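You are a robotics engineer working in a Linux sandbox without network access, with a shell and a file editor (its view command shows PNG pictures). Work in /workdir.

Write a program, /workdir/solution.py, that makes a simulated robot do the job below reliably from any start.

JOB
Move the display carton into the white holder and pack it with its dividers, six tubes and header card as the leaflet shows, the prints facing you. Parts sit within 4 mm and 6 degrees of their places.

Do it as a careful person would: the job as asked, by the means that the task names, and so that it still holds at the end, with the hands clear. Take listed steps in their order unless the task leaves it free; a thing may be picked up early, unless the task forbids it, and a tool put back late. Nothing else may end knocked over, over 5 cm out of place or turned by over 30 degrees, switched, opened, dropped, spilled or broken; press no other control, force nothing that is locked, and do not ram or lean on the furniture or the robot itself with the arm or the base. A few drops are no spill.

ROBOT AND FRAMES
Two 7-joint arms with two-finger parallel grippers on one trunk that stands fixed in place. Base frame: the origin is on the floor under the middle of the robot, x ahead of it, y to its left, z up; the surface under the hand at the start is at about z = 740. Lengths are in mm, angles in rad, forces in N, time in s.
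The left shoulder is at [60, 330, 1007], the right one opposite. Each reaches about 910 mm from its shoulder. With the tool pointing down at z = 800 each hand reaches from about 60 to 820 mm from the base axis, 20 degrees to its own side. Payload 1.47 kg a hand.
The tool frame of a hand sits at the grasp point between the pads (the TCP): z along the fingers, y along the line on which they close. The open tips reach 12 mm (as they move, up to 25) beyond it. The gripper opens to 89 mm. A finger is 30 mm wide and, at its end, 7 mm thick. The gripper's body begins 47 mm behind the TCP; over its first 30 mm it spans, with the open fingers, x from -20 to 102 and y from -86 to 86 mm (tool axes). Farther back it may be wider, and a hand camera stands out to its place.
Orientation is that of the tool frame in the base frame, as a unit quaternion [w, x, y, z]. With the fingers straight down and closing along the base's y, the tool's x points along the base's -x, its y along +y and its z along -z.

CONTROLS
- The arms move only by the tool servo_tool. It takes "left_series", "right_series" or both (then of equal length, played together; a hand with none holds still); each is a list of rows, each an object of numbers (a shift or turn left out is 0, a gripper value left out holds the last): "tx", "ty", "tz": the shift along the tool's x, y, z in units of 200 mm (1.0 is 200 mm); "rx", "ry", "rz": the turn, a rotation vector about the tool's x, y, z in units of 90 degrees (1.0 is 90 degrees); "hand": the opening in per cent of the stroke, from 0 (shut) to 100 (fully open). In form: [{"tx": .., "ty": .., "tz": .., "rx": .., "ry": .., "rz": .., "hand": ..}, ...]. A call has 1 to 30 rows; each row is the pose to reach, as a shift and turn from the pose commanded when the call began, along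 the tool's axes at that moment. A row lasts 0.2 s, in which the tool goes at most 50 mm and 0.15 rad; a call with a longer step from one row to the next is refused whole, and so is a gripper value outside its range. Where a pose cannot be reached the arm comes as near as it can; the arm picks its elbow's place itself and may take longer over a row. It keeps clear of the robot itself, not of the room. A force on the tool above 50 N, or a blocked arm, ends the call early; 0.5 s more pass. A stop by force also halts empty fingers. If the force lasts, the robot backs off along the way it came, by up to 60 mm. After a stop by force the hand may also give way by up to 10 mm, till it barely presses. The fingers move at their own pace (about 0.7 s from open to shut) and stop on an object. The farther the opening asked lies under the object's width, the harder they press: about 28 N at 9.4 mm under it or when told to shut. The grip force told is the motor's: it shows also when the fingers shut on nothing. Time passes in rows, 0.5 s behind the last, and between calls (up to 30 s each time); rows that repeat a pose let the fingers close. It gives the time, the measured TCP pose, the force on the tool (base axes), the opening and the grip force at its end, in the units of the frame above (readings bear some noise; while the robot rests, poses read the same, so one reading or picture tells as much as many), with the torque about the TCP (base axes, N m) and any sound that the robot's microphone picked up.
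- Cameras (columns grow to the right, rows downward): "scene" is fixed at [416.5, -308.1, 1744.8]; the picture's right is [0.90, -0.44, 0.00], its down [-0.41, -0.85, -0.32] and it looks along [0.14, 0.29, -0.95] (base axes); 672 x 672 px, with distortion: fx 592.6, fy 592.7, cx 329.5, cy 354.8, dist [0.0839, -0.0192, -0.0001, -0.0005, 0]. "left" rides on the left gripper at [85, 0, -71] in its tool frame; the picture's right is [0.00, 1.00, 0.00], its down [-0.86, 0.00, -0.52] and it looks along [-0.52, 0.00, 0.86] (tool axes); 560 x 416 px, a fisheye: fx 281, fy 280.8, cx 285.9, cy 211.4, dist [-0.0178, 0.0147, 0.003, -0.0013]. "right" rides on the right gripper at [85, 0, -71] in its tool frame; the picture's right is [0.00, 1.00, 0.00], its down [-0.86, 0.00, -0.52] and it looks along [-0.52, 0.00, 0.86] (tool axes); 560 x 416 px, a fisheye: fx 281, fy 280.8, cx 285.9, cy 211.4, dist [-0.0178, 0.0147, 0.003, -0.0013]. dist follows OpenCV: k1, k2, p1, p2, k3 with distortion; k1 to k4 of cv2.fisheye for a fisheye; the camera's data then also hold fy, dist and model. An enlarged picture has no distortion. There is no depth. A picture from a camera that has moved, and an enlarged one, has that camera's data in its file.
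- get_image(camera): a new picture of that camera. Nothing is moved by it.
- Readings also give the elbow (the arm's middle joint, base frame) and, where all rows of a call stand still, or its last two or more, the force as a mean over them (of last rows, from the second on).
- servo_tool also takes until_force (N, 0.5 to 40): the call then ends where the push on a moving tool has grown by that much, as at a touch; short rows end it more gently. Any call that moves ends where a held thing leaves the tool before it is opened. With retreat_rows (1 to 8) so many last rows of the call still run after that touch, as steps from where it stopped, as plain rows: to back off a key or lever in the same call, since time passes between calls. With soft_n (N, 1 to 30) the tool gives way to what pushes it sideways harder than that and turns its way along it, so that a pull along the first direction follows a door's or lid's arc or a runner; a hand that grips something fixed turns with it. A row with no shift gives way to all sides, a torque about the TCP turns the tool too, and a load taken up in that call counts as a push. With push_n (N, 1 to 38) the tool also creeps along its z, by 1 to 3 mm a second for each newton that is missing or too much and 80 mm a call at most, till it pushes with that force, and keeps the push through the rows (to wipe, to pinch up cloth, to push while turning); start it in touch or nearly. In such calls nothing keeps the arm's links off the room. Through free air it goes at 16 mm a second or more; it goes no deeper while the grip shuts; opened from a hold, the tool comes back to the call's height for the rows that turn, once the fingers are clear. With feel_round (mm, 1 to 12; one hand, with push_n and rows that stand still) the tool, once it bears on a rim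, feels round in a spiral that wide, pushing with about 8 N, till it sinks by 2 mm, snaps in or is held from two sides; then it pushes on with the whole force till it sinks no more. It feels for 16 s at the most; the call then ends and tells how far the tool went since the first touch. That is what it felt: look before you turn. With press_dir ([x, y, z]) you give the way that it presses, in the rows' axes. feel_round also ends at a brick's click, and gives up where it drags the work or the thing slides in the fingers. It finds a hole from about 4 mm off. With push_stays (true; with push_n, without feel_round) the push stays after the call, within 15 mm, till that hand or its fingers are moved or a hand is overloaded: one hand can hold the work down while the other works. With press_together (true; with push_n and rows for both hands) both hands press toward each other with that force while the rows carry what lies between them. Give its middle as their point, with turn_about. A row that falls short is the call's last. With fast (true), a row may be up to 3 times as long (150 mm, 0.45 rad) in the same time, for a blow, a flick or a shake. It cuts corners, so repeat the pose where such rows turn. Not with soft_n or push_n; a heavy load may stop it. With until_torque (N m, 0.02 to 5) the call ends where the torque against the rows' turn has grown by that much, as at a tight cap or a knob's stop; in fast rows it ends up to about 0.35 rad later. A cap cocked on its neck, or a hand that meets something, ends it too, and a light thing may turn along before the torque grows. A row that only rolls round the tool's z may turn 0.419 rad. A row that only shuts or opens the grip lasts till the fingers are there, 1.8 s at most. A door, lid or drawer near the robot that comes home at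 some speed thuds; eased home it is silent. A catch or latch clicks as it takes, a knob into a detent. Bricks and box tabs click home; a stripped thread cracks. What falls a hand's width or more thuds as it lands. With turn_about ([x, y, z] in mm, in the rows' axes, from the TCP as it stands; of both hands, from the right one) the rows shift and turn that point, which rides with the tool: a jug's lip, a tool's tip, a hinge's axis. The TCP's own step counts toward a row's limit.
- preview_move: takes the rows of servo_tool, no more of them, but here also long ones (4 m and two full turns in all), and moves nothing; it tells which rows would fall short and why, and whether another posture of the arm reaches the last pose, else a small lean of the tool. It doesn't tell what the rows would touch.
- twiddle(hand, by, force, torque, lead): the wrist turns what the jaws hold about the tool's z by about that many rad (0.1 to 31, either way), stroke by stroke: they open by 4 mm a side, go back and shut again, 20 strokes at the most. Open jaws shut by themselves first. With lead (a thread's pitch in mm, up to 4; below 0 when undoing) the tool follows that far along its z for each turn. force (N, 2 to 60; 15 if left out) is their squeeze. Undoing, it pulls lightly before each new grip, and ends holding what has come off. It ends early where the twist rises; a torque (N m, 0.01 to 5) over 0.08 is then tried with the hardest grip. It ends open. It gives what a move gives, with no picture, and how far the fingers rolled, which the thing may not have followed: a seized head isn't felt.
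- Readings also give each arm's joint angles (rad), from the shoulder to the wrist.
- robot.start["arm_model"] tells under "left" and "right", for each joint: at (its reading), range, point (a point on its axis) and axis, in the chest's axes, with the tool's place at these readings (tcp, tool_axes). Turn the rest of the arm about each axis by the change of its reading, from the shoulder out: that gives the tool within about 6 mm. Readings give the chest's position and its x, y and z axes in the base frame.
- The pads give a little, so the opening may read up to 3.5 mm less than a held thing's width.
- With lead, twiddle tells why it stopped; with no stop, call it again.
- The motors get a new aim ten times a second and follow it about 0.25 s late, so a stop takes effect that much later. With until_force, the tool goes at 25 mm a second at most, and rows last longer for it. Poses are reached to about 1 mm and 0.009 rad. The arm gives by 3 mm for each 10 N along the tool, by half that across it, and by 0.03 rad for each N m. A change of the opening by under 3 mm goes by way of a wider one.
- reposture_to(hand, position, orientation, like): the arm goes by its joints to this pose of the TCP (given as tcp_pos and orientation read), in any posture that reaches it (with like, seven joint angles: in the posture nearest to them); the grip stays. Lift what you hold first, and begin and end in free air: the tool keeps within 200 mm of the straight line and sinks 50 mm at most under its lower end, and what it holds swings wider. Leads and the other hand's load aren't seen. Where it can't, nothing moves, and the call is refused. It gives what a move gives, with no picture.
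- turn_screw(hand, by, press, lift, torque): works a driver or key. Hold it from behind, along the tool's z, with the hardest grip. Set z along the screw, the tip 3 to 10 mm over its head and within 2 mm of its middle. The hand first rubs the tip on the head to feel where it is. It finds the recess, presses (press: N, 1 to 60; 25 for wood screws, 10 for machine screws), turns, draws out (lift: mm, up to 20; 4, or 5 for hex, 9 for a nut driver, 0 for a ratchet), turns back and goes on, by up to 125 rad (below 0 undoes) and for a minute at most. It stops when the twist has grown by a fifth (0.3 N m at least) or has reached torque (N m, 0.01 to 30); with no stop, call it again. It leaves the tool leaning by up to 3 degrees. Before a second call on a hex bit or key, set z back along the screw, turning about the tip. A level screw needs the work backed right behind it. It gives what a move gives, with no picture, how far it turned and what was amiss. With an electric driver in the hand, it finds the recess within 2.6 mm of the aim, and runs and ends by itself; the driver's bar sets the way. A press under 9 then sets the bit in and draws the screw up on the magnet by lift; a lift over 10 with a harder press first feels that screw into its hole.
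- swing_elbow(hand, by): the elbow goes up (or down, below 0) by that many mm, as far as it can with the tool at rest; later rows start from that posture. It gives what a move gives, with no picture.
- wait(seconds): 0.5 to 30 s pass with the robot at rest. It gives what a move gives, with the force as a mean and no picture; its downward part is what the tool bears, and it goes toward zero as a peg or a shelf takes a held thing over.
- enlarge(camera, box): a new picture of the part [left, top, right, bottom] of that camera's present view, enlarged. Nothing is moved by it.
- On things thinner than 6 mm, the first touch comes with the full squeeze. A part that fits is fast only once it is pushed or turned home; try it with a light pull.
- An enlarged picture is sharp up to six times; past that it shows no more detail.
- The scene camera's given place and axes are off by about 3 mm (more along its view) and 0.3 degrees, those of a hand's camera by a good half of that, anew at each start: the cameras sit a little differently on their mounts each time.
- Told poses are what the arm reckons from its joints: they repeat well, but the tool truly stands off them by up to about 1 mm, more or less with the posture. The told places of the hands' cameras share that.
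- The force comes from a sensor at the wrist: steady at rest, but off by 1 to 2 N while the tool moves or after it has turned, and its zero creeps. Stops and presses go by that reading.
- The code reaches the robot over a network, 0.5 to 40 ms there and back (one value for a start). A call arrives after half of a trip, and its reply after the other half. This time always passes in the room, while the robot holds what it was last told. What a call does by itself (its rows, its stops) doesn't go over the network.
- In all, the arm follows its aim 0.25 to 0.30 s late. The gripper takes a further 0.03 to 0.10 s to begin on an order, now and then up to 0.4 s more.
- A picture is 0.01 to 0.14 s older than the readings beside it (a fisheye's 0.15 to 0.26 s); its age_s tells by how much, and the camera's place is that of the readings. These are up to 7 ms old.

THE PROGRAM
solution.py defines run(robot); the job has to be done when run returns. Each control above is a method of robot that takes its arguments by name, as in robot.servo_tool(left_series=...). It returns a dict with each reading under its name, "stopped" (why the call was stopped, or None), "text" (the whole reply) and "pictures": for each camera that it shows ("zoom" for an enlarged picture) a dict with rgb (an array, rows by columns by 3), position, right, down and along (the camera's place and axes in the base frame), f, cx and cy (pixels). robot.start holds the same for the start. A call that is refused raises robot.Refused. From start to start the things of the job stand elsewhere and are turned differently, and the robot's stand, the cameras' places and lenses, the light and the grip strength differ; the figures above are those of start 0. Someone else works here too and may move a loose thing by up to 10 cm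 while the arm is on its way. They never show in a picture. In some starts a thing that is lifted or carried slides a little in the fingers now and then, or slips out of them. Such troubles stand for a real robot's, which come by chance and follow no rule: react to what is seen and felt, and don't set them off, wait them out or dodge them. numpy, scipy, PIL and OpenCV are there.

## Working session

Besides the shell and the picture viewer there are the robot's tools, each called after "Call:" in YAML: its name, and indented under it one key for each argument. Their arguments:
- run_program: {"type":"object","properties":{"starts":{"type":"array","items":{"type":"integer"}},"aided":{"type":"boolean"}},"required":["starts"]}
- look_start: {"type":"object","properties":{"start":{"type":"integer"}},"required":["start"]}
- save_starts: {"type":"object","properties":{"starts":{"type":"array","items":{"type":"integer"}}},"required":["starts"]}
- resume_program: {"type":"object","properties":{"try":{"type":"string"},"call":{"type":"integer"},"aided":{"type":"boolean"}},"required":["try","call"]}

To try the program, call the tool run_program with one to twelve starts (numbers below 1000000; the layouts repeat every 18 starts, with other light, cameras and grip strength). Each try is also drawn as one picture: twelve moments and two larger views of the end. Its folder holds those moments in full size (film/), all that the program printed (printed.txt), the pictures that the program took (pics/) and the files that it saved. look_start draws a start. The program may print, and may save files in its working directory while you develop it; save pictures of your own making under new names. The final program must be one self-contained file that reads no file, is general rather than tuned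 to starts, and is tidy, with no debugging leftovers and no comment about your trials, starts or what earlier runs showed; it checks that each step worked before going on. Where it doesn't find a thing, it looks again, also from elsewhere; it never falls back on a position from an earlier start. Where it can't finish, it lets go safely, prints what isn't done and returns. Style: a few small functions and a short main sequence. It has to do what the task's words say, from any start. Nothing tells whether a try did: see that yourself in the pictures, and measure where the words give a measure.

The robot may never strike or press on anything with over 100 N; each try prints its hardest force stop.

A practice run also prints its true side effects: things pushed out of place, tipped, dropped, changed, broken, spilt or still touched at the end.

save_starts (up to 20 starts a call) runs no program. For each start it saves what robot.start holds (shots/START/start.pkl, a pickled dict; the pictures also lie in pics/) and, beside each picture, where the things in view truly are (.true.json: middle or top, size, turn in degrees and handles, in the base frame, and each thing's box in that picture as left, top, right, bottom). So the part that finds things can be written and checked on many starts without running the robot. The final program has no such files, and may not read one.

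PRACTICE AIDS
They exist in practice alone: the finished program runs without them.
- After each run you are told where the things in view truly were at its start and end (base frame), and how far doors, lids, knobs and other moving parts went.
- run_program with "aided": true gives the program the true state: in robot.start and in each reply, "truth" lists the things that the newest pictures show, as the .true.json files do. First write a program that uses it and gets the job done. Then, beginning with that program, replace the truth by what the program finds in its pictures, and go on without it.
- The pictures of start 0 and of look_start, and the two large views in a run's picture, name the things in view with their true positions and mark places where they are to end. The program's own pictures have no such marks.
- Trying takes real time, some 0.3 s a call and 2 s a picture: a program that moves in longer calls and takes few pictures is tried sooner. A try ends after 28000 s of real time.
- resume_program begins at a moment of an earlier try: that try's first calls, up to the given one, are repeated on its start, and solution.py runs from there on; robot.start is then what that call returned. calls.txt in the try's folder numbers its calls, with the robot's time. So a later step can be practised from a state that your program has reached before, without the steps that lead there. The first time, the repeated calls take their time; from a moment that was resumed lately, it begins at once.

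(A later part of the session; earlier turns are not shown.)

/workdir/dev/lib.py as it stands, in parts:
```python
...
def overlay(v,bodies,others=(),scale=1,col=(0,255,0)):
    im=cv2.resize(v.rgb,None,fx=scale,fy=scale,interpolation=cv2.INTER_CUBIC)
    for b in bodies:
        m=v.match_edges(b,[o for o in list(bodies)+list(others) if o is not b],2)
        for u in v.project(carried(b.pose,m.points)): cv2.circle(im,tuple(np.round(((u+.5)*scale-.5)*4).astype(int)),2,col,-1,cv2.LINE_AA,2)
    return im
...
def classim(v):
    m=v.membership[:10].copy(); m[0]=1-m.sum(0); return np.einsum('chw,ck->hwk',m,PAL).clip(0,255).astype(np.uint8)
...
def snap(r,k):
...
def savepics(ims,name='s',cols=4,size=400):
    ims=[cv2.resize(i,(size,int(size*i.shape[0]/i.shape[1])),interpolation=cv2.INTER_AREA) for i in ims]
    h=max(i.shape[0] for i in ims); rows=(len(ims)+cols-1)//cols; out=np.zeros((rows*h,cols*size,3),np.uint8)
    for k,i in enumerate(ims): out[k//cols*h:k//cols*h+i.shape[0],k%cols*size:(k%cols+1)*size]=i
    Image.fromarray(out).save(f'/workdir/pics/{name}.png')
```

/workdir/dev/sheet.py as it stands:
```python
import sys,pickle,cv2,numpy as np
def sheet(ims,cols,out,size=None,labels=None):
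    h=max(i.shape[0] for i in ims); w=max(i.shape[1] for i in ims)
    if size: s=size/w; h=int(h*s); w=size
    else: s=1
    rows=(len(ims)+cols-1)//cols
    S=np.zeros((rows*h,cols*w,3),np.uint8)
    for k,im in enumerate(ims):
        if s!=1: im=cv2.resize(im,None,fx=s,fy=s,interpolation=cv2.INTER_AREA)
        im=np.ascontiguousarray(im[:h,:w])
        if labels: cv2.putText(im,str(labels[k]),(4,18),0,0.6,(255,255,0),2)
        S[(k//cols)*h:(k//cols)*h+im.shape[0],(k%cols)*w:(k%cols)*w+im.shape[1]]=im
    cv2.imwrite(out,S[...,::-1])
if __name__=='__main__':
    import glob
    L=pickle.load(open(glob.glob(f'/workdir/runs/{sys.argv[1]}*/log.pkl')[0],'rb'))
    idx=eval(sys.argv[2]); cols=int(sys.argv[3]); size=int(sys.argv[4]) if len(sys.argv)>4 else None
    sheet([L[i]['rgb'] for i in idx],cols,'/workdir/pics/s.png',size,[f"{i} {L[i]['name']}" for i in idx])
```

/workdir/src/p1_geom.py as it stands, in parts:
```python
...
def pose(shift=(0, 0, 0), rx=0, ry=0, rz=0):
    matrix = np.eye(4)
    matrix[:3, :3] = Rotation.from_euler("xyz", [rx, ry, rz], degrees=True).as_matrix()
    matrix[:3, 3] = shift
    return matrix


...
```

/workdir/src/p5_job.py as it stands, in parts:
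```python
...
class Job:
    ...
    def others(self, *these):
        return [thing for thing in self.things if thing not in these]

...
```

```bash
cd /workdir; sed -n 1,330p src/p5_job.py
```

```text
# ---------------------------------------------------------------- the job

Seat = namedtuple("Seat", "name pose")
TUBES = ("cream tube", "green tube", "pink tube")
SEATS = [Seat("carton", pose((0, 0, 6))), Seat("long divider", pose((-2, 0, 3))),
         *[Seat("short divider", pose((-2, y, 3), rz=90)) for y in (24.5, -24.5)],
         *[Seat(name, pose((x, y, 3))) for x in (18.5, -22.5) for name, y in zip(TUBES, (49, 0, -49))],
         Seat("header card", pose((42.2, 0, 3)))]
ATTEMPTS = 14
BACKDROP = ("parcel", "parcel", "leaflet")
FIXTURES = (*BACKDROP, "tray", "holder", "rack")
FLOORS = {"holder": 0, "carton": 0, "tray": 14}  # what things rest on, and how deep its sockets are
INVENTORY = (*FIXTURES, "carton", "header card", "long divider", "short divider", "short divider",
             *TUBES[::-1] * 2)
RACK_SLOTS = {"header card": [pose((52, 0, 6), ry=1)], "long divider": [pose((0, 0, 6))],
              "short divider": [pose((-52, y, 6)) for y in (46, -46)]}
UPRIGHT = [pose()]
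LYING = [pose((0, 0, 16), ry=97.5) @ pose(rz=side) for side in (0, 180)]
FLAT = [pose((0, 0, 1.5), ry=side) for side in (90, -90)]
RESTS = {"carton": UPRIGHT, "long": FLAT, "short": FLAT, "header": FLAT, "tube": UPRIGHT * 2 + LYING}

# Camera stations: eye, focus, and whether the camera is behind the hand.
OVERHEAD = (530, 250, 1280), (560, 250, 740), False
PERCH = (320, 400, 1150), (560, 130, 740), True
ELSEWHERE = [((620, 480, 1120), (600, 200, 740), True), ((700, 170, 1130), (600, 110, 740), True)]

# A guess: starting poses, the ways in which they may be off, and how widely to search round them.
Guess = namedtuple("Guess", "starts play spread")
FREE, LEVEL = np.ones(6), np.array([1, 1, 0.01, 0.01, 0.01, 0.6])
RESTING = np.array([1, 1, 0.5, 0.5, 0.5, 1.2])
VIEW_PLAY = np.array([1.2, 1.2, 1.2, 0.15, 0.15, 0.15])


def upright(thing):
    return thing.pose[2, 2] > 0.96


def strewn(rests, xs, ys, turn, count):
    steps = RANDOM.uniform([xs[0], ys[0], BENCH_TOP, 0, 0, -turn],
                           [xs[1], ys[1], BENCH_TOP, 0, 0, turn], (count, 6))
    return nudged(np.array(rests)[np.arange(count) % len(rests)], steps, np.zeros(3))


def tumbled(thing, count):
    """Poses of any turn near a thing's present one."""
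    steps = np.c_[RANDOM.normal(size=(count, 3)) * 30 + (0, 0, 20),
                  np.degrees(Rotation.from_quat(RANDOM.normal(size=(count, 4))).as_rotvec())]
    return nudged(thing.pose, steps, thing.pivot)


def slipped(part, tool, count):
    """Poses that a part may take by sliding and pivoting between the pads of a tool."""
    shifts = RANDOM.normal(size=(count, 3)) * (8, 0, 8) @ tool[:3, :3].T
    shifts[:, 2] -= RANDOM.exponential(12, count)
    steps = np.c_[shifts, np.outer(RANDOM.normal(size=count) * 20, tool[:3, 1])]
    return nudged(part.pose, steps, (inv(part.pose) @ tool)[:3, 3])


def twins(thing):
    """The poses in which a thing looks much as it does in its present one."""
    if thing.name in FIXTURES + TUBES:
        return []
    if upright(thing):
        axes = [2] if thing.name == "carton" else []
    else:
        axes = [1] if thing.name.endswith("divider") else [0, 1, 2]
    return [thing.pose @ nudged(np.eye(4), 180 * np.eye(6)[3 + axis], thing.pivot) for axis in axes]


class Job:
    """What is known of the things on the bench, and the steps that move them."""

    def __init__(self, robot):
        readings = dict(robot.start)
        self.arms = [Arm(robot, side, readings) for side in ("left", "right")]
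        self.things, self.packed, self.tried, self.in_hand = [], {}, Counter(), None
        self.perched = {arm: arm.bodies(arm.solve(arm.station(*PERCH)), 88) for arm in self.arms}

    @property
    def holder(self):
        return self.named("holder")[0]

    @property
    def rack(self):
        return self.named("rack")[0]

    def named(self, name):
        return [thing for thing in self.things if thing.name == name]

    def others(self, *these):
        return [thing for thing in self.things if thing not in these]

    def loose(self, *names):
        return [thing for thing in self.things if thing.name in names
                and thing not in self.packed.values()]

    def at_holder(self, part):
        return norm((part.middle - self.holder.middle)[:2]) < 120

    def free_slots(self, card):
        slots = [self.rack.pose @ slot for slot in RACK_SLOTS[card.name]]
        return [slot for slot in slots if all(distance(slot, other.pose)[0] > 40
                                              for other in self.named(card.name) if other is not card)]

    def partner(self, arm):
        return self.arms[arm is self.arms[0]]

    def travel(self, arm, target, load=None):
        arm.travel(target, [BENCH] + self.others(load) + self.partner(arm).bodies(), load)

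    # ------------------------------------------------------------ looking

    def look(self, focus=None, radius=0):
        self.arms[0].call("wait", seconds=0.5)
        robot_bodies = [body for arm in self.arms for body in arm.bodies()]
        return [view for arm in self.arms if (view := arm.look(robot_bodies, focus, radius))]

    def look_from(self, station):
        for arm in sorted(self.arms, key=lambda arm: arm.tool[2, 3]):
            self.travel(arm, arm.station(*station))
            arm.open_to(88)
        return self.look()

    def calibrate_on_fingers(self, arm):
        arm.open_to(53)
        arm.call("wait", seconds=0.5)
        gripper = Body(gripper_shape(arm.gap), arm.tool)
        view = arm.look([gripper], carried(arm.tool, np.array([0, 0, 5]))[0], 55)
        fit_edges([gripper], [view], [], {arm.mount: np.array([2, 2, 2, 0.01, 0.01, 0.01])}, 4)

    def calibrate_on_fixtures(self, views):
        fixtures = self.named("holder") + self.named("rack")
        views = views + self.look(fixtures[0].middle, 200)
        free = {fixture: 3 * LEVEL for fixture in fixtures}
        free.update({arm.mount: np.repeat([0.05, 0.2], 3) for arm in self.arms})
        fit_edges(fixtures, views, self.others(*fixtures), free, 5)

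    def fitted(self, thing, start, views, play):
        """Fits a thing by its edges from a starting pose, narrowly and then widely.
        Gives how well its edges and colours suit the views at best, and in which pose."""
        fits, others = [], self.others(thing)
        for reach, doubt in ((4, 0), (np.clip(thing.shape.radius / 5, 12, 20), 0.06)):
            thing.pose = start
            share = fit_edges([thing], views, others, {thing: 0.75 * reach * play}, reach)
            fits.append((share + agreement([thing] + others, views)[thing][0] - doubt, thing.pose))
            if share > 0.85:
                break
        quality, thing.pose = max(fits, key=by_cost)
        return quality, thing.pose

    def settled(self, thing):
        """The nearest pose in which a thing rests squarely on what is under it."""
        floors = [BENCH] + [Body(body.shape, lifted(body.pose, -FLOORS[body.name]))
                            for body in self.others(thing) if body.name in FLOORS]
        depth = Solids(floors).cast(thing.middle + (0, 0, 10), np.array([[0, 0, -1.0]]))[0][0] - 10
        rest = max(RESTS[kind(thing)], key=lambda rest: rest[2, :3] @ thing.pose[2, :3])
        turn = thing.pose @ inv(rest)
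        place = pose(rz=np.degrees(np.arctan2(turn[1, 0], turn[0, 0]))) @ rest
        return pose(thing.middle - np.r_[carried(place, thing.pivot)[0, :2], min(depth, 100)]) @ place

    def astray(self, thing):
        """Whether a pose lies in the bench, or among the things at its back, which can mimic a part."""
        back = max((parcel.middle[0] for parcel in self.named("parcel")), default=1000) - 92
        return thing.name not in BACKDROP and (
            thing.middle[0] > back or Solids([thing]).packed[0][:, 2].min() < BENCH_TOP - 10)

    def locate(self, thing, views, guesses, decoys=(), least=1.0, enough=1.25):
        """Tries guesses till one suits the views well, and keeps the best. Tells whether it will do."""
        trials = []
        for rank, (starts, play, spread) in enumerate(guesses):
            doubt = 0.1 * rank
            if spread:
                news = search(thing, starts, spread * play, views, [*self.others(thing), *decoys],
                              by_edges=play is FREE and thing.name in RACK_SLOTS)
                starts, doubt = [thing.pose], doubt + max(0, 0.4 - news)
            attempts = [(start, play) for start in starts]
            if play is RESTING:
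                attempts = [(self.settled(thing), LEVEL), (thing.pose, FREE)]
            for start, play in attempts:
                fits = [self.fitted(thing, start, views, play)]
                fits += [self.fitted(thing, twin, views, play) for twin in twins(thing)]
                unlikely = doubt + 0.07 * (play is FREE) + self.astray(thing)
                trials += [(quality - unlikely, place) for quality, place in fits]
            quality, thing.pose = max(trials, key=by_cost)
            if quality > enough:
                break
        return quality > (0.6 if thing.name in FIXTURES else least)

    def confirm(self, thing, views, play=FREE):
        """Measures a thing that should be near its known pose."""
        return self.locate(thing, views, [Guess([thing.pose], play, 0), Guess([thing.pose], play, 10),
                                          Guess([thing.pose], FREE, 10)])

    def guesses(self, thing):
        """Where and how a thing may stand or lie, the likeliest first."""
        if thing.name in FIXTURES:
            xs = (820, 1050) if thing.name in BACKDROP else (400, 850)
            yield Guess(strewn(UPRIGHT, xs, (-750, 650), 20, 8000), LEVEL, 25)
            return
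        if thing.name in RACK_SLOTS:
            yield Guess(self.free_slots(thing), LEVEL, 0)
            if self.packed:
                yield Guess([self.seat_poses(number)[0] for number, seat in enumerate(SEATS)
                             if seat.name == thing.name], FREE, 4)
        x, y = self.holder.pose[:2, 3]
        rests = FLAT if thing.name in RACK_SLOTS else RESTS[kind(thing)]
        yield Guess(strewn(rests, (x - 380, x + 260), (y - 620, y + 620), 180, 20000), RESTING, 20)
        yield Guess([thing.pose, *tumbled(thing, 20000)], FREE, 18)
        if self.packed:
            thing.pose = pose(self.packed[0].middle - thing.pivot)
            yield Guess(tumbled(thing, 30000), FREE, 12)

    def take_stock(self, views, names=INVENTORY):
        """Looks in the views for all that is not known. Tells whether nothing is missing now."""
        for number, name in enumerate(names):
            decoys, enough = [], 1.25 if name in FIXTURES + TUBES else 1.45
            while len(self.named(name)) <= names[:number].count(name) and len(decoys) < 3:
                thing = Body(SHAPES[name], np.eye(4), name)
                found = self.locate(thing, views, self.guesses(thing), decoys, enough=enough)
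                (self.things if found else decoys).append(thing)
        return all(len(self.named(name)) == names.count(name) for name in names)

    def forget_moved(self, views, least):
        """Forgets the loose things that the views do not show where they were."""
        seen = agreement(self.things, views)
        gone = [thing for thing in self.loose(*(seat.name for seat in SEATS))
                if seen[thing][1] > 1000 and seen[thing][0] < least]
        self.things = self.others(*gone)
        return gone

    def find_all(self, views, names=INVENTORY):
        """Takes stock, with more views from elsewhere as long as something is missing."""
        for station in ELSEWHERE:
            if self.take_stock(views, names):
                return True
            views += self.look_from(station)
        return self.take_stock(views, names)

    def first_survey(self):
        views = self.look_from(OVERHEAD)
        for arm in self.arms:
            self.calibrate_on_fingers(arm)
        views += self.look_from(PERCH)
        self.find_all(views, FIXTURES)
        if not (self.named("holder") and self.named("rack")):
            raise Mishap("the holder or the rack is not to be seen")
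        self.find_all(views)
        self.calibrate_on_fixtures(views)
        for thing in self.others(*self.named("holder"), *self.named("rack")):
            play = RESTING if thing.name in (*TUBES, "carton") else LEVEL
            self.locate(thing, views, [Guess([thing.pose], play, 20 * (thing.name in FIXTURES))])

    def survey(self, doubted=None):
        """Finds all anew that has moved, and the loose things of the doubted name."""
        views, fixtures = [], [self.holder] + [self.rack] * (doubted in RACK_SLOTS)
        for station in (OVERHEAD, PERCH):
            views += self.look_from(station)
            for fixture in fixtures:
                views += self.views_at(fixture, fixture.middle)
        self.forget_moved(views, 0.4)
        self.things = self.others(*self.loose(doubted))
        self.find_all(views)

    def views_at(self, fixture, focus, radius=140):
        """Enlarged views, each set right by a fixture and by the carton, if that is in it."""
        views, carton = self.look(focus, radius), self.packed.get(0)
        for view in views:
            fit_edges([fixture], [view], self.others(fixture), {view: VIEW_PLAY}, 6)
        if carton and fixture is self.holder:
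            before = carton.pose
            fit_edges([carton, fixture], views, self.others(carton, fixture),
                      {carton: LEVEL, **{view: VIEW_PLAY / 2 for view in views}})
            for inside in set(self.packed.values()) - {carton}:
                inside.pose = carton.pose @ inv(before) @ inside.pose
        for arm, view in product(self.arms, views):
            if view.mount is arm.mount:
                arm.set_right(view.pose)
        return views

    def views_of(self, part):
        if self.at_holder(part):
            return self.views_at(self.holder, (part.middle + self.holder.middle) / 2)
        if norm((part.middle - self.rack.middle)[:2]) < 100:
            return self.views_at(self.rack, (part.middle + self.rack.middle) / 2, 130)
        return self.look(part.middle, part.shape.radius + 30)

    def measure(self, part):
        """Measures a part at rest in new, enlarged views. Tells whether it is near its known pose."""
        square = distance(part.pose, self.settled(part), part.pivot)[1] < 3
        return self.confirm(part, self.views_of(part), LEVEL if square else FREE)

    def measure_held(self, arm, part):
        """Measures how a part really lies in a hand. Tells whether it is seen."""
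        part.pose = arm.tool @ self.in_hand
        views = self.views_of(part)
        if not arm.holds:
            raise Mishap(f"the {part.name} slipped out")
        part.pose = arm.tool @ self.in_hand
        seen = self.locate(part, views, [Guess([part.pose], FREE, 0),
                                         Guess(slipped(part, arm.tool, 5000), FREE, 4)])
        self.in_hand = inv(arm.tool) @ part.pose if seen else self.in_hand
        part.pose = arm.tool @ self.in_hand
        return seen

    # ------------------------------------------------------------ planning

    def seat_poses(self, number):
        """The poses in which a part sits right in that seat."""
        seat, anchor = SEATS[number], self.packed[0] if number else self.holder
        turns = (0,) if seat.name in ("carton", "header card") else (0, 180)
        return [anchor.pose @ seat.pose @ pose(rz=turn) for turn in turns]

    def misfit(self, part, number):
        """How far a part is off that seat, as a share of the 4 mm and 6 degrees allowed."""
        return min(max(np.divide(distance(part.pose, place, part.pivot), (4, 6)))
                   for place in self.seat_poses(number))

    def free_spots(self, part):
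        """(cost, pose) for a part that is to wait: in the rack, or on the bench before the holder."""
        if part.name in RACK_SLOTS:
            return [(0, slot @ pose(rz=turn)) for slot in self.free_slots(part) for turn in (0, 180)]
        solids, spots = Solids(self.others(part)), []
        for x, y in product(range(-280, -130, 35), range(-400, 401, 40)):
            place = pose(carried(self.holder.pose, np.array([x, y, 0]))[0])
            room = solids.gaps(Solids([Body(part.shape, place)])).min()
            away = distance(place, self.holder.pose)[0]
            if room > 50:
                spots.append((0.01 * max(0, 130 - room) ** 2 + 0.05 * away, place))
```

```bash
cd /workdir; sed -n 331,640p src/p5_job.py; cat dev/hook.py; cat dev/lib.py; cat dev/sum.sh
```

```text
        return [(cost, place @ pose(rz=turn)) for cost, place in sorted(spots, key=by_cost)[:3]
                for turn in range(0, 180, 45)]

    def steps(self, arm, part, grips, places=None, keep=()):
        """The ways, cheapest first, for an arm to take a part, or to leave it at one of (cost, pose)."""
        solids, steps = Solids([BENCH] + self.others(part) + self.perched[self.partner(arm)]), []
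        movable = [tube for tube in self.loose(*TUBES) if tube not in keep]
        fixed = Solids([BENCH] + self.others(part, *movable))
        for (extra, place), grip in product([(0, part.pose)] if places is None else places, grips):
            placed = Body(part.shape, place)
            rise = HOVER if self.at_holder(placed) else grip.rise
            tool = place @ (grip.taken if places is None else grip.held)
            if not has_room(grip, tool, fixed):
                continue
            ends = [backed(tool, rise)] * (places is None) + [lifted(tool, rise)]
            cost, blockers = rate(arm, grip, placed, tool, ends, solids, movable)
            if cost < np.inf:
                cost += extra + grip.cost / 2 + 12 * self.tried[arm, id(grip)]
                steps.append(Step(cost, arm, grip, place, rise, blockers))
        return sorted(steps, key=by_cost)

    def plans_by_one_hand(self, arm, part, places, keep, grips=None):
        return [Plan(take.cost + leave.cost, part, take, leave)
                for take in self.steps(arm, part, grips or SEATING[kind(part)], None, keep)
                for leave in self.steps(arm, part, [take.grip], places, keep)]

    def plans_by_two_hands(self, arm, part, places, keep):
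        takes = self.steps(arm, part, LIFTING[kind(part)] + SEATING[kind(part)], None, keep)
        leaves = takes and self.steps(self.partner(arm), part, SEATING[kind(part)], places, keep)
        return [Plan(take.cost + leave.cost + PASSING_COST, part, take, leave)
                for take, leave in product(takes[:60], leaves[:24])]

    def plan(self, parts, places, keep=()):
        """The cheapest way to bring one of the parts to one of (cost, pose)."""
        plans = []
        for source in (self.plans_by_one_hand, self.plans_by_two_hands):
            if all(plan.cost > PASSING_COST for plan in plans):
                plans += [plan for part, arm in product(parts, self.arms)
                          for plan in source(arm, part, places, keep)]
        for plan in sorted(plans, key=by_cost):
            if plan.take.arm is plan.leave.arm or meeting(
                    plan.take, plan.leave, plan.part, [BENCH] + self.others(plan.part)) is not None:
                return plan
        return None

    def plan_aside(self, tube, keep=()):
        """A plan that stands a tube on a free spot, or else the tube that is in the way of that."""
        plan = self.plan([tube], self.free_spots(tube), keep)
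        if plan and plan.blockers:
            return self.plan_aside(plan.blockers[0], (*keep, tube))
        return plan

    def plan_drag(self, card, places):
        """A plan that drags a fallen card to where it can be taken, and brought to one of the places."""
        start, ends = card.pose, []
        for end in list(drag_ends(card, [BENCH] + self.others(card))):
            card.pose = end
            if onward := self.plan([card], places):
                ends.append((onward.cost, end))
        card.pose = start
        return min((plan for arm in self.arms for plan in self.plans_by_one_hand(
            arm, card, ends, (), DRAGGING[card.name])), key=by_cost, default=None)

    def next_move(self, number):
        """The plan that fills a seat, with the seat's number; or else one that makes way for it."""
        name, places = SEATS[number].name, [(0, place) for place in self.seat_poses(number)]
        room = Solids([Body(SHAPES[name], places[0][1])])
        near = [thing for thing in self.loose(name, *TUBES) if room.gaps(Solids([thing]))[0] < 20]
        parts = [thing for thing in near if thing.name == name][:1] or self.loose(name)
        plan = self.plan(parts, places)
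        if parts and name in DRAGGING and not plan:
            plan, number = self.plan_drag(parts[0], places), None
        in_way = [thing for thing in near if thing not in parts] + (plan.blockers if plan else [])
        if plan and not in_way:
            return plan, number
        for tube in in_way:
            if aside := self.plan_aside(tube):
                return aside, None
        raise Mishap(f"no way to get at the {name}")

    # ------------------------------------------------------------ handling

    def perch(self, arm):
        self.travel(arm, arm.station(*PERCH))
        arm.open_to(88)

    def reach_for(self, step, part):
        step.arm.open_to(step.grip.opening)
        self.travel(step.arm, backed(part.pose @ step.grip.taken, step.rise))

    def approach(self, step, part):
        """Gets ready to take a part. Tells whether all still stands as it was planned for."""
        self.perch(self.partner(step.arm))
        self.reach_for(step, part)
        if not self.measure(part):
            self.things.remove(part)
        if self.forget_moved(self.look(), 0.15) or part not in self.things:
            self.survey()
            return False
        return max(distance(step.place, part.pose, part.pivot)) < 7

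    def grasp(self, step, part):
        arm, grip, tool = step.arm, step.grip, part.pose @ step.grip.taken
        arm.slide(backed(tool, step.rise - 10))
        arm.slide(backed(tool, -grip.extra), step=4, until_force=5)
        short = -(inv(tool) @ arm.tool)[2, 3]
        if short < 4:
            arm.open_to(0)
        if not (arm.holds and grip.width - 7 < arm.gap < max(grip.width + 7, grip.opening - 3)):
            arm.open_to(grip.opening)
            arm.slide(backed(tool, step.rise))
            raise Mishap(f"the fingers missed the {part.name}")
        self.in_hand = inv(backed(grip.held, short + grip.extra))

    def carry(self, arm, part, place):
        self.travel(arm, place @ inv(self.in_hand), part)
        part.pose = arm.tool @ self.in_hand

    def meet(self, take, leave, part, places):
        """Holds the part out to the other hand. Gives the step by which that is to leave it."""
        giving = take._replace(grip=take.grip._replace(held=inv(self.in_hand)))
        for leave in [leave] + self.steps(leave.arm, part, SEATING[kind(part)], places)[:20]:
            place = meeting(giving, leave, part, [BENCH] + self.others(part))
            if place is not None and not leave.blockers:
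                self.carry(take.arm, part, place)
                return leave
        raise Mishap(f"no way to pass the {part.name} on")

    def hand_over(self, plan, places):
        """Passes the held part to the other hand. Gives the step by which that is to leave it."""
        giver, part = plan.take.arm, plan.part
        for _ in range(3):
            leave, planned = self.meet(plan.take, plan.leave, part, places), part.pose
            self.reach_for(leave, part)
            if self.measure_held(giver, part) and max(distance(planned, part.pose, part.pivot)) < 12:
                self.grasp(leave, part)
                giver.open_to(plan.take.grip.opening)
                giver.slide(backed(giver.commanded, HOVER))
                part.pose = leave.arm.tool @ self.in_hand
                self.perch(giver)
                return leave
            self.perch(leave.arm)
        raise Mishap(f"the {part.name} is not steady in the hand")

    def line_up(self, arm, part, aim):
        """Moves the held part to its aim in the air, measuring how it really lies in the hand."""
        for _ in range(4):
            if self.measure_held(arm, part):
                off = max(distance(part.pose, aim()))
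                if off > 12:
                    self.carry(arm, part, aim())
                    continue
                arm.slide(aim() @ inv(self.in_hand), step=8)
                if off < 5:
                    return
        raise Mishap(f"the {part.name} is not steady in the hand")

    def set_in(self, step, part, aim):
        """Carries the held part to its aim, and lets go of it once it is down or well in its slot."""
        arm, hover = step.arm, step.rise
        self.carry(arm, part, lifted(aim(), hover))
        slack = 20 if self.packed and self.at_holder(part) else 5
        for aside in (0, 1, -1):
            self.line_up(arm, part, lambda: lifted(aim() @ pose((aside, aside, 0)), hover))
            above = arm.commanded
            arm.slide(lifted(above, -hover - 1), step=2.5, until_force=5 if part.name in TUBES else 8)
            down = arm.holds and (arm.tool @ self.in_hand - aim())[2, 3] < slack
            if down:
                arm.open_to(step.grip.opening)
            arm.slide(above, step=8)
            part.pose = aim() if down else arm.tool @ self.in_hand
            if down:
                self.in_hand = None
                return
        raise Mishap(f"the {part.name} does not go in")

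    def put_away(self, step, part, origin):
        """Leaves a part that is still held on a free spot, or else where it was."""
        part.pose = step.arm.tool @ self.in_hand
        grip = step.grip._replace(held=inv(self.in_hand))
        self.perch(self.partner(step.arm))
        for leave in self.steps(step.arm, part, [grip], self.free_spots(part) + [(100, origin)])[:1]:
            self.set_in(leave, part, lambda: leave.place)

    def transfer(self, plan, number):
        """Takes a part and leaves it as planned, in the seat of that number if there is one."""
        step, part, origin = plan.take, plan.part, plan.part.pose

        def places():
            return [(0, place) for place in ([plan.leave.place] if number is None
                                             else self.seat_poses(number))]

        def aim():
            return min((place for _, place in places()), key=lambda place: norm(place - step.place))

        self.grasp(step, part)
        try:
            step.arm.slide(lifted(step.arm.commanded, step.rise), step=8)
            part.pose = step.arm.tool @ self.in_hand
            step = plan.leave if plan.leave.arm is step.arm else self.hand_over(plan, places())
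            self.set_in(step, part, aim)
        except Mishap:
            if step.arm.holds:
                self.put_away(step, part, origin)
            raise

    def drag(self, plan):
        """Presses the shut fingertips on a fallen card and slides it as planned."""
        arm, card = plan.take.arm, plan.part
        tool, shift = card.pose @ plan.take.grip.taken, plan.leave.place @ inv(plan.take.place)
        arm.slide(backed(tool, HOVER - 10))
        arm.slide(backed(tool, -10), step=4, until_force=3)
        arm.slide(shift @ arm.commanded, step=3, push_n=5)
        arm.slide(lifted(arm.tool, HOVER), step=8)
        card.pose = shift @ card.pose

    def accept(self, part, number):
        """Counts a measured part as packed if it sits well in the seat of that number."""
        if number is not None and part in self.things and self.misfit(part, number) < 0.8:
            self.packed[number] = part
        return number in self.packed

    def move(self, plan, number):
        part = plan.part
        self.tried.update((step.arm, id(step.grip)) for step in (plan.take, plan.leave))
        ready = self.approach(plan.take, part)
        if ready and not self.accept(part, number):
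            if plan.take.grip.opening:
                self.transfer(plan, number)
            else:
                self.drag(plan)
            if not self.measure(part):
                raise Mishap(f"the {part.name} is not where it was put")
            self.accept(part, number)

    def let_go(self):
        """Sets down whatever is held and lifts the hands off the work."""
        self.in_hand = None
        for arm in self.arms:
            with suppress(Mishap):
                if arm.holds and not self.partner(arm).holds:
                    arm.slide(lifted(arm.tool, BENCH_TOP - arm.tool[2, 3]), step=5, until_force=4)
            with suppress(Mishap):
                if arm.squeezes:
                    arm.open_to(arm.gap + 16)
            with suppress(Mishap):
                if arm.tool[2, 3] < 950:
                    arm.slide(backed(arm.tool, HOVER), step=8)

    def fill(self, number):
        """Fills one seat, starting afresh after each mishap. Tells whether it is filled."""
        self.tried.clear()
        shaken = False
        for _ in range(ATTEMPTS):
            if number in self.packed:
                break
            try:
                if shaken or not self.loose(SEATS[number].name):
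                    self.survey(SEATS[number].name)
                self.move(*self.next_move(number))
                shaken = False
            except Mishap as mishap:
                print(f"{SEATS[number].name}: {mishap}")
                self.let_go()
                shaken = True
        return number in self.packed

    def inspect(self):
        """Looks the display over; what is off its seat counts as loose again. Tells whether all sits."""
        self.look_from(PERCH)
        views = self.views_at(self.holder, self.packed[0].middle + (0, 0, 30))
        for number, part in list(self.packed.items()):
            if kind(part) in ("tube", "header") and not (
                    self.confirm(part, views, LEVEL) and self.misfit(part, number) < 1):
                del self.packed[number]
        return len(self.packed) == len(SEATS)

    def withdraw(self):
        self.let_go()
        with suppress(Mishap):
            for arm in sorted(self.arms, key=lambda arm: arm.tool[2, 3]):
                self.perch(arm)


def run(robot):
    job = Job(robot)
    try:
        job.first_survey()
        for _ in range(3):
            if not all(job.fill(number) for number in range(len(SEATS))) or job.inspect():
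                break
    except Mishap as mishap:
        print(mishap)
    job.withdraw()
    undone = [seat.name for number, seat in enumerate(SEATS) if number not in job.packed]
    print("Not done: " + ", ".join(undone) if undone else "The display is packed.")


# ======================= development harness
import pickle as _pk, time as _tm, traceback as _tb
_run = run
def run(robot):
    np.set_printoptions(precision=1, suppress=True, linewidth=200)
    out = open("dbg.txt", "w"); S = dict(n=0, truth={}, t=0.0); snaps = []; calls = []
    def say(*a): print(f"[{S['n']} {S['t']:.0f}s]", *a, file=out, flush=True)
    class Proxy:
        start, Refused = robot.start, robot.Refused
        def __getattr__(self, name):
            def f(**kw):
                S["n"] += 1
                try: r = getattr(robot, name)(**kw)
                except robot.Refused as e:
                    say("REFUSED", name, e, {k: np.round(v, 2) for k, v in kw.items() if k in ("position", "like")}); raise
                S["t"] = r.get("time_s", S["t"])
                if r.get("truth") is not None and r.get("pictures"):
                    if S.get("tn", -9) < S["n"] - 1: S["truth"] = {}
                    S["tn"] = S["n"]
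                    for t in r["truth"]: S["truth"][t["name"], tuple(t["centre"])] = t
                for p in (r.get("pictures") or {}).values(): p["n"] = S["n"]
                calls.append((name, kw, {k: v for k, v in r.items() if k != "pictures"}))
                if r["stopped"] and "as much as was asked" not in r["stopped"]: say("   stopped:", str(r["stopped"])[:150])
                for w in ("thud", "click", "crack"):
                    if w in r["text"]: say("   sound:", w)
                return r
            return f
    def yaw(T): return np.degrees(np.arctan2(-T[0, 1], T[1, 1]))
    def tilt(T): return np.degrees(np.arccos(T[2, 2].clip(-1, 1)))
    def show(T): return f"{T[:3,3]} y{yaw(T):.1f} t{tilt(T):.1f}"
    def err(b):
        c = [t for t in S["truth"].values() if b.name.split()[-1] in t["name"].split() and (b.name.split()[0] in t["name"] or "tube" in b.name)]
        if not c: return ""
        t = min(c, key=lambda t: norm(t["centre"] - b.middle)); m = 360 if b.name == "carton" else 180
        return f"ERR{b.middle - t['centre']} y{(yaw(b.pose)-90-t['yaw']+m/2)%m-m/2:.1f} t{tilt(b.pose)-t['tilt']:.1f}"
    vi = View.__init__
    def vinit(self, picture, *a):
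        vi(self, picture, *a); self.meta = {k: v for k, v in picture.items() if k != "rgb"}; self.tool0 = self.pose
    View.__init__ = vinit
    def vsnap(v): return dict(meta=v.meta, tool0=v.tool0, pose=v.pose, mount=v.mount.pose, grey=v.grey, rb=[(b.shape.colours, b.shape.corners, b.pose) for b in v.robot_bodies])
    def wrap(cls, name):
        old = getattr(cls, name)
        def deco(new): setattr(cls, name, lambda self, *a, **k: new(old, self, *a, **k))
        return deco
    Q = []
    @wrap(Job, "fitted")
    def _(old, self, *a):
        q = old(self, *a); Q.append(round(float(q[0]), 2)); return q
    @wrap(Job, "locate")
    def _(old, self, thing, views, *a, **k):
        Q.clear(); before = thing.pose; r = old(self, thing, views, *a, **k)
        snaps.append(dict(n=S["n"], name=thing.name, before=before, after=thing.pose, others=[(b.name, b.pose) for b in self.others(thing)], views=[vsnap(v) for v in views], truth=list(S["truth"].values())))
        d = distance(before, thing.pose, thing.pivot)
        say(f"   see#{len(snaps)-1}", thing.name, "ok" if r else "FAIL", Q, show(thing.pose), f"moved {d[0]:.1f}/{d[1]:.1f}", err(thing)); return r
    @wrap(Job, "forget_moved")
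    def _(old, self, views, *a):
        seen = agreement(self.things, views); r = old(self, views, *a)
        low = [(b.name, round(float(v[0]), 2), int(v[1])) for b, v in seen.items() if v[0] < 0.45 and v[1] > 300 and b.name not in FIXTURES]
        if low or r: say("   low", low, "GONE" if r else "", [b.name for b in r])
        return r
    @wrap(Job, "next_move")
    def _(old, self, number):
        t0 = _tm.process_time(); plan, k = r = old(self, number); t, l = plan.take, plan.leave; A = t.place @ t.grip.taken; B = l.place @ l.grip.held
        say(f"PLAN {number}->{k}", t.arm.side[0].upper() + ("" if t.arm is l.arm else "+"), plan.part.name, f"c{plan.cost:.0f} w{t.grip.width}", show(t.place), "" if k is not None else "-> " + show(l.place), f"lean {tilt(-A):.0f}/{tilt(-B):.0f}", f"cpu {_tm.process_time()-t0:.0f}"); return r
    @wrap(Job, "grasp")
    def _(old, self, step, part):
        old(self, step, part); say("   grasp", step.arm.side, "gap", step.arm.gap, "extra", round((inv(step.grip.held) @ inv(self.in_hand))[2, 3], 1), "F", step.arm.readings[step.arm.side + "_wrist_force"])
    import json as _js, os as _os, random as _rd
    cfg = _js.load(open("/workdir/dev/cfg.json")); dropped = Counter(); say("cwd", _os.getcwd(), cfg)
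    globals()["ATTEMPTS"] = cfg.get("attempts", ATTEMPTS)
    @wrap(Job, "fill")
    def _(old, self, number):
        if number in cfg.get("skip", []): return True
        r = old(self, number)
        if not r: say("UNFILLED", number)
        return r or (number > 1 and cfg.get("go_on", False))
    if cfg.get("survey_only"): Job.fill = lambda self, n: False
    if cfg.get("skip"): Job.inspect = lambda self: True
    @wrap(Job, "carry")
    def _(old, self, arm, part, place):
        if _rd.random() < cfg.get("drop", {}).get(kind(part), 0) and dropped[part.name] < cfg.get("times", 1):
            dropped[part.name] += 1; a, b = arm.tool, place @ inv(self.in_hand); f = min(1, max(0, _rd.uniform(*cfg.get("where", [0, 1]))))
            mid = nudged(a, np.r_[f * (b - a)[:3, 3], f * np.degrees(turn_between(a, b))], np.zeros(3))
            tl = cfg.get("tilt", {}).get(kind(part), 1.5)
            mid = nudged(mid, np.array([_rd.gauss(0, s) for s in (1, 1, 0, tl, tl, 1.5)]).clip(-45, 45), np.zeros(3))
            low = min(c[:, 2].min() for c in Solids([Body(part.shape, mid @ self.in_hand)]).corners)
            try: self.travel(arm, lifted(mid, BENCH_TOP + (140 if 0 < f < 1 else _rd.uniform(*((85, 140) if f else (65, 120)))) - low), part)
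            except Mishap: return old(self, arm, part, place)
            say("FORCED DROP", part.name, round(f, 2)); arm.open_to(arm.gap + 6); arm.open_to(0); raise Mishap("practice drop")
        return old(self, arm, part, place)
    @wrap(Arm, "route")
    def _(old, self, *a):
        r = old(self, *a); say("   route", self.side, [int(self.tool_at(q)[2, 3]) for q in r]); return r
    @wrap(Arm, "slide")
    def _(old, self, target, *a, **k):
        r = old(self, target, *a, **k); d = distance(self.tool, target); F = np.array(self.readings[self.side + "_wrist_force"])
        if d[0] > 3.5 or norm(F) > 6: say("   slide", k, "off", (self.tool - target)[:3, 3], f"{d[1]:.1f}", "F", F, "gap", self.gap)
        return r
    @wrap(Job, "misfit")
    def _(old, self, part, number):
        r = old(self, part, number); say(f"   misfit {number} {r:.2f}"); return r
    @wrap(Job, "survey")
    def _(old, self, *a): say("SURVEY"); return old(self, *a)
    @wrap(Job, "let_go")
    def _(old, self, *a): say("LET GO"); return old(self, *a)
    @wrap(Job, "put_away")
    def _(old, self, *a): say("PUT AWAY"); return old(self, *a)
    mi = Mishap.__init__
    def minit(self, *a): say("MISHAP", *a); mi(self, *a)
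    Mishap.__init__ = minit
    t0 = _tm.time()
    try: _run(Proxy())
    except Exception: say(_tb.format_exc()); raise
    finally:
        say("END wall", round(_tm.time() - t0), "cpu", round(_tm.process_time()))
        _pk.dump(snaps, open("snaps.pkl", "wb")); _pk.dump(calls, open("calls.pkl", "wb"))
import glob,json,pickle,time,sys
for f in sorted(glob.glob('/workdir/src/p*.py')): exec(compile(open(f).read(),f,'exec'))
from sheet import sheet
np.set_printoptions(precision=2,suppress=True,linewidth=170)
def L_(s): return pickle.load(open(sorted(glob.glob(f'/workdir/runs/00[789]_start{s}/log.pkl'))[-1],'rb'))
def mkviews(L,mounts=None):
    mounts=mounts or {h:Body(None,np.eye(4)) for h in ('left','right')}
    V=[];grey={}
    for p in L:
        if p['cam']=='scene': continue
        rb=[Body(gripper_shape(round(g)),T) for g,T in zip(p['gap'],(p['TL'],p['TR']))]
        v=View(p,p['TL'] if p['cam']=='left' else p['TR'],mounts[p['cam']],grey.get(p['cam']),rb); grey[p['cam']]=v.grey; v.tag=p['name']; v.cam=p['cam']; V.append(v)
    return V,mounts
def truths(L):
    out=[]
    for p in L:
        for t in p['truth'] or []:
            if not any(o['name']==t['name'] and norm(np.array(o['centre'])-t['centre'])<10 for o in out): out.append(t)
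    return out
def overlay(v,bodies,others=(),scale=1,col=(0,255,0)):
    im=cv2.resize(v.rgb,None,fx=scale,fy=scale,interpolation=cv2.INTER_CUBIC)
    for b in bodies:
        m=v.match_edges(b,[o for o in list(bodies)+list(others) if o is not b],2)
        for u in v.project(carried(b.pose,m.points)): cv2.circle(im,tuple(np.round(((u+.5)*scale-.5)*4).astype(int)),2,col,-1,cv2.LINE_AA,2)
    return im
PAL=np.array([(255,0,255),(128,128,128),(255,255,255),(0,0,0),(160,90,20),(240,220,150),(255,150,170),(200,0,40),(150,240,170),(0,110,40)],float)
def classim(v):
    m=v.membership[:10].copy(); m[0]=1-m.sum(0); return np.einsum('chw,ck->hwk',m,PAL).clip(0,255).astype(np.uint8)
def yaw_of(T): return np.degrees(np.arctan2(-T[0,1],T[1,1]))
def tilt_of(T): return np.degrees(np.arccos(T[2,2].clip(-1,1)))
def calib(L,V):
    for v,k in ((V[1],0),(V[3],1)):
        g=v.robot_bodies[k]; g.shape=gripper_shape(L[1]['gap'][k])
        fit_edges([g],[v],[],{v.mount:np.array([2,2,2,.01,.01,.01])},4)
def err(b,T):
    c=[t for t in T if b.name.split()[-1] in t['name'].split() and (b.name.split()[0] in t['name'] or 'tube' in b.name)]
    if not c: return f"({b.pose[0,3]:.0f},{b.pose[1,3]:.0f},{yaw_of(b.pose):.0f})"
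    t=min(c,key=lambda t:norm(t['centre']-b.middle)); m=360 if b.name=='carton' else 180
    return f"[{norm(t['centre']-b.middle):.0f},{(yaw_of(b.pose)-90-t['yaw']+m/2)%m-m/2:.0f},{tilt_of(b.pose)-t['tilt']:.0f}]"
class Still:
    class Refused(Exception): pass
    def __init__(s,k): s.start=pickle.load(open(f'/workdir/shots/{k%18}/start.pkl','rb'))
def loadW(s): return [Body(SHAPES[n],p,n) for n,p in pickle.load(open(f'/workdir/dev/W{s}.pkl','rb'))]
from PIL import Image
def rundir(r): return sorted(glob.glob(f'/workdir/runs/{r}*'))[-1]
_S={}
_P={}
def picfile(d,n):
    if d not in _P:
        ns=[int(l.split()[0]) for l in open(d+'/calls.txt') if l.split()[3] in ('get_image','enlarge')]
        fs=sorted(glob.glob(d+'/pics/*.png'),key=lambda f:int(f.split('/')[-1].split('_')[0])); fs=[f for f in fs if '/000_' not in f]
        _P[d]=dict(zip(ns,fs)); _P[d]['ref']=[int(l[1:].split()[0]) for l in open(d+'/dbg.txt') if 'REFUSED' in l]
    return _P[d][n-sum(r<n for r in _P[d]['ref'])]
_G={}
def regrey(d,v):
    if int(d.split('/')[-1][:3])>14: return v['grey']
    if d not in _G:
        _G[d]={}
        for u in _S[d][0]['views'][:2]:
            pic=dict(u['meta'],rgb=np.array(Image.open(picfile(d,u['meta']['n'])).convert('RGB')))
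            _G[d][tuple(u['grey'])]=View(pic,u['tool0'],Body(None,u['mount']),None,[]).grey
    return _G[d][tuple(v['grey'])]
def snap(r,k):
    d=rundir(r)
    if d not in _S: _S[d]=pickle.load(open(d+'/snaps.pkl','rb'))
    s=_S[d][k]; V=[]
    for v in s['views']:
        f=picfile(d,v['meta']['n'])
        pic=dict(v['meta'],rgb=np.array(Image.open(f).convert('RGB')))
        rb=[Body(Shape(*[(c,[p]) for c,p in zip(cs,ps)]),T) for cs,ps,T in v['rb']]
        w=View(pic,v['tool0'],Body(None,v['mount']),regrey(d,v),rb); w.pose=v['pose']; w.tool0=v['tool0']; V.append(w)
    job=Job.__new__(Job); job.things=[Body(SHAPES[n],p,n) for n,p in s['others']]; job.packed={}
    b=Body(SHAPES[s['name']],s['before'],s['name']); job.things.append(b)
    return job,b,V,s
def savepics(ims,name='s',cols=4,size=400):
    ims=[cv2.resize(i,(size,int(size*i.shape[0]/i.shape[1])),interpolation=cv2.INTER_AREA) for i in ims]
    h=max(i.shape[0] for i in ims); rows=(len(ims)+cols-1)//cols; out=np.zeros((rows*h,cols*size,3),np.uint8)
    for k,i in enumerate(ims): out[k//cols*h:k//cols*h+i.shape[0],k%cols*size:(k%cols+1)*size]=i
    Image.fromarray(out).save(f'/workdir/pics/{name}.png')
#!/bin/bash
# summary of runs: sum.sh 012 [pattern]
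for d in /workdir/runs/$1*; do echo "== $(basename $d)"; grep -E "${2:-MISHAP|FAIL|FORCED|GONE|END|PUT AWAY|REFUSED|Error|\+ }" $d/dbg.txt | sed 's/the commanded pose is now the measured one//; s/  */ /g' | cut -c1-${W:-150} | head -n ${N:-40}; done
```

```bash
cd /workdir; grep -n "see#3[0-9] \|see#4[0-2] \|MISHAP\|grasp\|PLAN\|slide\|PUT\|LET" runs/022_start217/dbg.txt | sed 's/  */ /g' | cut -c1-200 | sed -n 1,60p; cat dev/t46.py; cat dev/t48.py; cat dev/t52.py
```

```text
36:[22 56s] see#30 green tube ok [1.38, 1.63] [ 714.5 -222.6 753.8] y-86.6 t95.4 moved 1.3/3.1 ERR[ 1.7 0.9 -1.8] y-0.6 t-0.6
37:[22 56s] see#31 cream tube ok [1.63, 1.64] [ 530.3 -375.7 740. ] y128.1 t0.0 moved 0.8/1.0 ERR[ 0.3 0.3 -0. ] y1.1 t0.0
38:[22 56s] PLAN 0->None R cream tube c23 w10 [642. -92.2 745.3] y-5.2 t0.0 -> [362. 61.4 741.9] y-0.0 t0.0 lean 0/0 cpu 11
40:[28 93s] see#32 cream tube ok [1.48] [641.9 -91.7 745.3] y-3.4 t0.0 moved 0.5/1.8 ERR[ 0.9 0.3 -0.7] y1.6 t0.0
41:[34 103s] grasp right gap 10.5 extra -0.3 F [0.2, 0.0, 0.1]
43:[41 112s] see#33 cream tube ok [1.14, 1.15] [363.5 65.7 826.1] y-0.0 t3.2 moved 11.2/3.1 ERR[0.9 7.9 7. ] y-0.0 t3.2
44:[45 117s] see#34 cream tube ok [1.16, 1.16] [361.9 63.3 819.2] y0.2 t0.3 moved 2.2/0.2 ERR[0. 9.1 9.2] y0.2 t-2.7
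45:[47 127s] slide {'step': 2.5, 'until_force': 5} off [0.6 0.1 8.9] 0.4 F [-0.1 0.2 -0.1] gap 10.5
46:[51 131s] see#35 cream tube ok [1.19, 1.19] [361.1 60.5 816.9] y-0.4 t0.2 moved 0.9/0.4 ERR[0.2 8.5 7.9] y0.6 t-1.8
47:[53 141s] slide {'step': 2.5, 'until_force': 5} off [-0.3 0. 7.8] 0.6 F [ 0. -0.4 0.2] gap 10.5
48:[57 144s] see#36 cream tube ok [1.22, 1.15] [361.8 61.6 817.9] y0.3 t0.2 moved 0.3/0.2 ERR[1. 8.5 7.9] y0.3 t-2.8
49:[59 155s] slide {'step': 2.5, 'until_force': 5} off [-0.5 -0.1 8.2] 0.2 F [0.4 0.1 0.7] gap 10.5
50:[60 157s] MISHAP the cream tube does not go in
51:[60 157s] PUT AWAY
53:[64 159s] see#37 cream tube ok [1.13, 1.18] [361. 62. 818.7] y0.2 t0.7 moved 1.8/0.7 ERR[0.4 9.6 9.7] y0.2 t-2.3
54:[66 170s] slide {'step': 2.5, 'until_force': 5} off [0.1 0.2 9.3] 0.2 F [-0.1 -0.4 0.2] gap 10.5
55:[70 173s] see#38 cream tube ok [1.15, 1.14] [362. 59.9 817.3] y-0.1 t0.7 moved 0.4/0.6 ERR[0.8 9.6 9.3] y-0.1 t-2.3
56:[72 183s] slide {'step': 2.5, 'until_force': 5} off [-0.1 -0.2 9. ] 0.2 F [ 0.1 -0.2 0.2] gap 10.5
57:[76 186s] see#39 cream tube ok [1.11, 1.16] [362.3 63.5 818.6] y0.2 t0.5 moved 1.3/0.3 ERR[-0.2 10.7 10.6] y0.2 t-2.5
58:[78 196s] slide {'step': 2.5, 'until_force': 5} off [-0.2 0.5 10.4] 0.3 F [ 0. -0.4 0.4] gap 10.5
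59:[79 199s] MISHAP the cream tube does not go in
60:[79 199s] LET GO
61:[80 202s] slide {'step': 5, 'until_force': 4} off [ 0.4 0. 113.3] 0.0 F [ 0. -0.1 0.4] gap 10.5
68:[101 227s] see#40 carton ok [1.67, 1.42, 1.66, 1.47] [466.7 220.3 740. ] y-122.3 t0.0 moved 902.2/122.3 ERR[-0.3 0.3 -0. ] y-0.3 t0.0
69:[101 227s] see#41 cream tube ok [1.48, 1.48] [360.7 53.7 740. ] y178.9 t0.0 moved 825.0/178.9 ERR[-0.3 0.7 -0. ] y-0.1 t0.0
70:[101 227s] PLAN 0->0 R carton c17 w10 [466.7 220.3 740. ] y-122.3 t0.0 lean 0/0 cpu 1
72:[108 257s] see#42 carton ok [1.51, 1.3] [468.5 220.4 740. ] y-122.2 t0.0 moved 1.8/0.1 ERR[1.5 0.4 0. ] y-0.2 t0.0
74:[114 266s] grasp right gap 9.9 extra 0.1 F [-0.2, 0.0, 0.0]
75:[115 268s] MISHAP out of reach
80:[128 290s] PLAN 1->1 L long divider c131 w3 [700.8 171.4 745.5] y-0.1 t0.4 lean 9/0 cpu 1
85:[145 318s] grasp left gap 3.7 extra -0.1 F [-4.7, 0.9, 1.7]
88:[151 327s] MISHAP practice drop
89:[151 327s] LET GO
97:[177 353s] PLAN 1->None L long divider c435 w0 [704.4 173.7 761. ] y-1.6 t89.0 -> [704.4 243.7 761. ] y-1.6 t89.0 lean 1/1 cpu 22
100:[189 403s] slide {'step': 4, 'until_force': 3} off [ 0.3 -0. 9.3] 0.2 F [-0.3 -0.2 0.9] gap 0
101:[190 408s] slide {'step': 3, 'push_n': 5} off [-0.4 0.7 -3.7] 0.1 F [-1.2 -1.8 3.9] gap 0
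102:[191 411s] slide {'step': 8} off [-0.2 0. -4.6] 0.1 F [0. 0.2 0.1] gap 0
104:[194 412s] PLAN 1->1 L+ long divider c304 w48 [707. 232.7 761.1] y-0.9 t89.1 lean 15/0 cpu 4
107:[206 438s] PLAN 1->1 L+ long divider c322 w48 [703.6 230.8 765.2] y-0.7 t112.3 lean 27/0 cpu 3
111:[216 458s] grasp left gap 47.9 extra -1.5 F [-0.6, -0.2, 0.3]
115:[227 480s] grasp right gap 2.7 extra 0.3 F [0.0, -0.2, 0.3]
121:[244 506s] LET GO
exec(open('lib.py').read())
for r,k in [('019_start176',66),('019_start173',68),('019_start178',36),('019_start176',69),('019_start166',65),('014_start93',53)]:
    job,b,V,s=snap(r,k); Q=[]
    def q(th,*a):
        x=Job.fitted(job,th,*a); Q.append(round(float(x[0]),2)); return x
    job.fitted=q
    v=min(V,key=lambda v:norm(v.pose[:3,3]-b.middle))
    ok=job.locate(b,V,[Guess([b.pose],FREE,0),Guess(slipped(b,v.pose,5000),FREE,4)]); print(r,k,ok,Q,err(b,s['truth']))
job,b,V,s=snap('014_start93',45); rack=job.rack
for v in V:
    v.pose=v.tool0; fit_edges([rack],[v],job.others(rack),{v:VIEW_PLAY},6); print((v.pose-v.tool0)[:3,3])
job.confirm(b,V,LEVEL); print(b.pose[:3,3], (V[0].tool0@inv(V[0].pose)@b.pose)[:3,3])
exec(open('lib.py').read())
for r,k,how in eval(sys.argv[1]):
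  for rep in range(int(sys.argv[2]) if len(sys.argv)>2 else 1):
    job,b,V,s=snap(r,k); Q=[]; t0=time.time()
    def q(th,*a):
        x=Job.fitted(job,th,*a); Q.append(round(float(x[0]),2)); return x
    job.fitted=q
    ok=job.confirm(b,V) if how=='c' else job.locate(b,V,job.guesses(b),enough=1.45); print(r,k,b.name,len(V),ok,Q,err(b,s['truth']),round(time.time()-t0),flush=True)
exec(open('lib.py').read())
ims=[]
for r,k in eval(sys.argv[1]):
    job,b,V,s=snap(r,k); Z=[v for v in V if v.bend is None]
    print(r,k,len(V),len(Z),[ (t['name'],np.round(t['centre']),round(t['yaw']),round(t['tilt'])) for t in s['truth'] if 'divider' in t['name']][:4], Z[0].rgb.shape)
    ims+=[v.rgb[60:-60,60:-60] for v in Z[:4]]
savepics(ims,cols=4,size=400)
```

```bash
cd /workdir/dev; export OMP_NUM_THREADS=1 OPENBLAS_NUM_THREADS=1; cat > t70.py <<'E'
exec(open('lib.py').read())
ims=[]
for r,k in eval(sys.argv[1]):
    job,b,V,s=snap(r,k); b.pose=s['after']
    print(r,k,len(V),[ (t['name'],np.round(t['centre'],1),round(t['yaw']),round(t['tilt'])) for t in s['truth'] if b.name.split()[-1] in t['name']][:6], [v.pose[:3,3].round() for v in V])
    for v in V:
        ims+=[overlay(v,[b],job.others(b)), classim(v)]
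savepics(ims,cols=4,size=480)
E
python t70.py "[('022_start217',33),('022_start217',36)]"
```

```text
022_start217 33 2 [('display tube', array([ 530., -376.,  799.]), -143, 0), ('display tube', array([362.,  61., 878.]), 90, 0), ('display tube', array([397., -98., 799.]), 12, 0), ('display tube', array([ 708., -165.,  750.]), 4, 96), ('display tube', array([ 774., -281.,  799.]), 82, 0), ('display tube', array([ 412., -379.,  799.]), 35, 0)] [array([ 385.,  278., 1095.]), array([362.,  61., 932.])]
022_start217 36 2 [('display tube', array([ 530., -376.,  799.]), -143, 0), ('display tube', array([361.,  53., 869.]), 90, 3), ('display tube', array([397., -98., 799.]), 12, 0), ('display tube', array([ 708., -165.,  750.]), 4, 96), ('display tube', array([ 774., -281.,  799.]), 82, 0), ('display tube', array([ 412., -379.,  799.]), 35, 0)] [array([ 385.,  277., 1095.]), array([362.,  51., 922.])]
```

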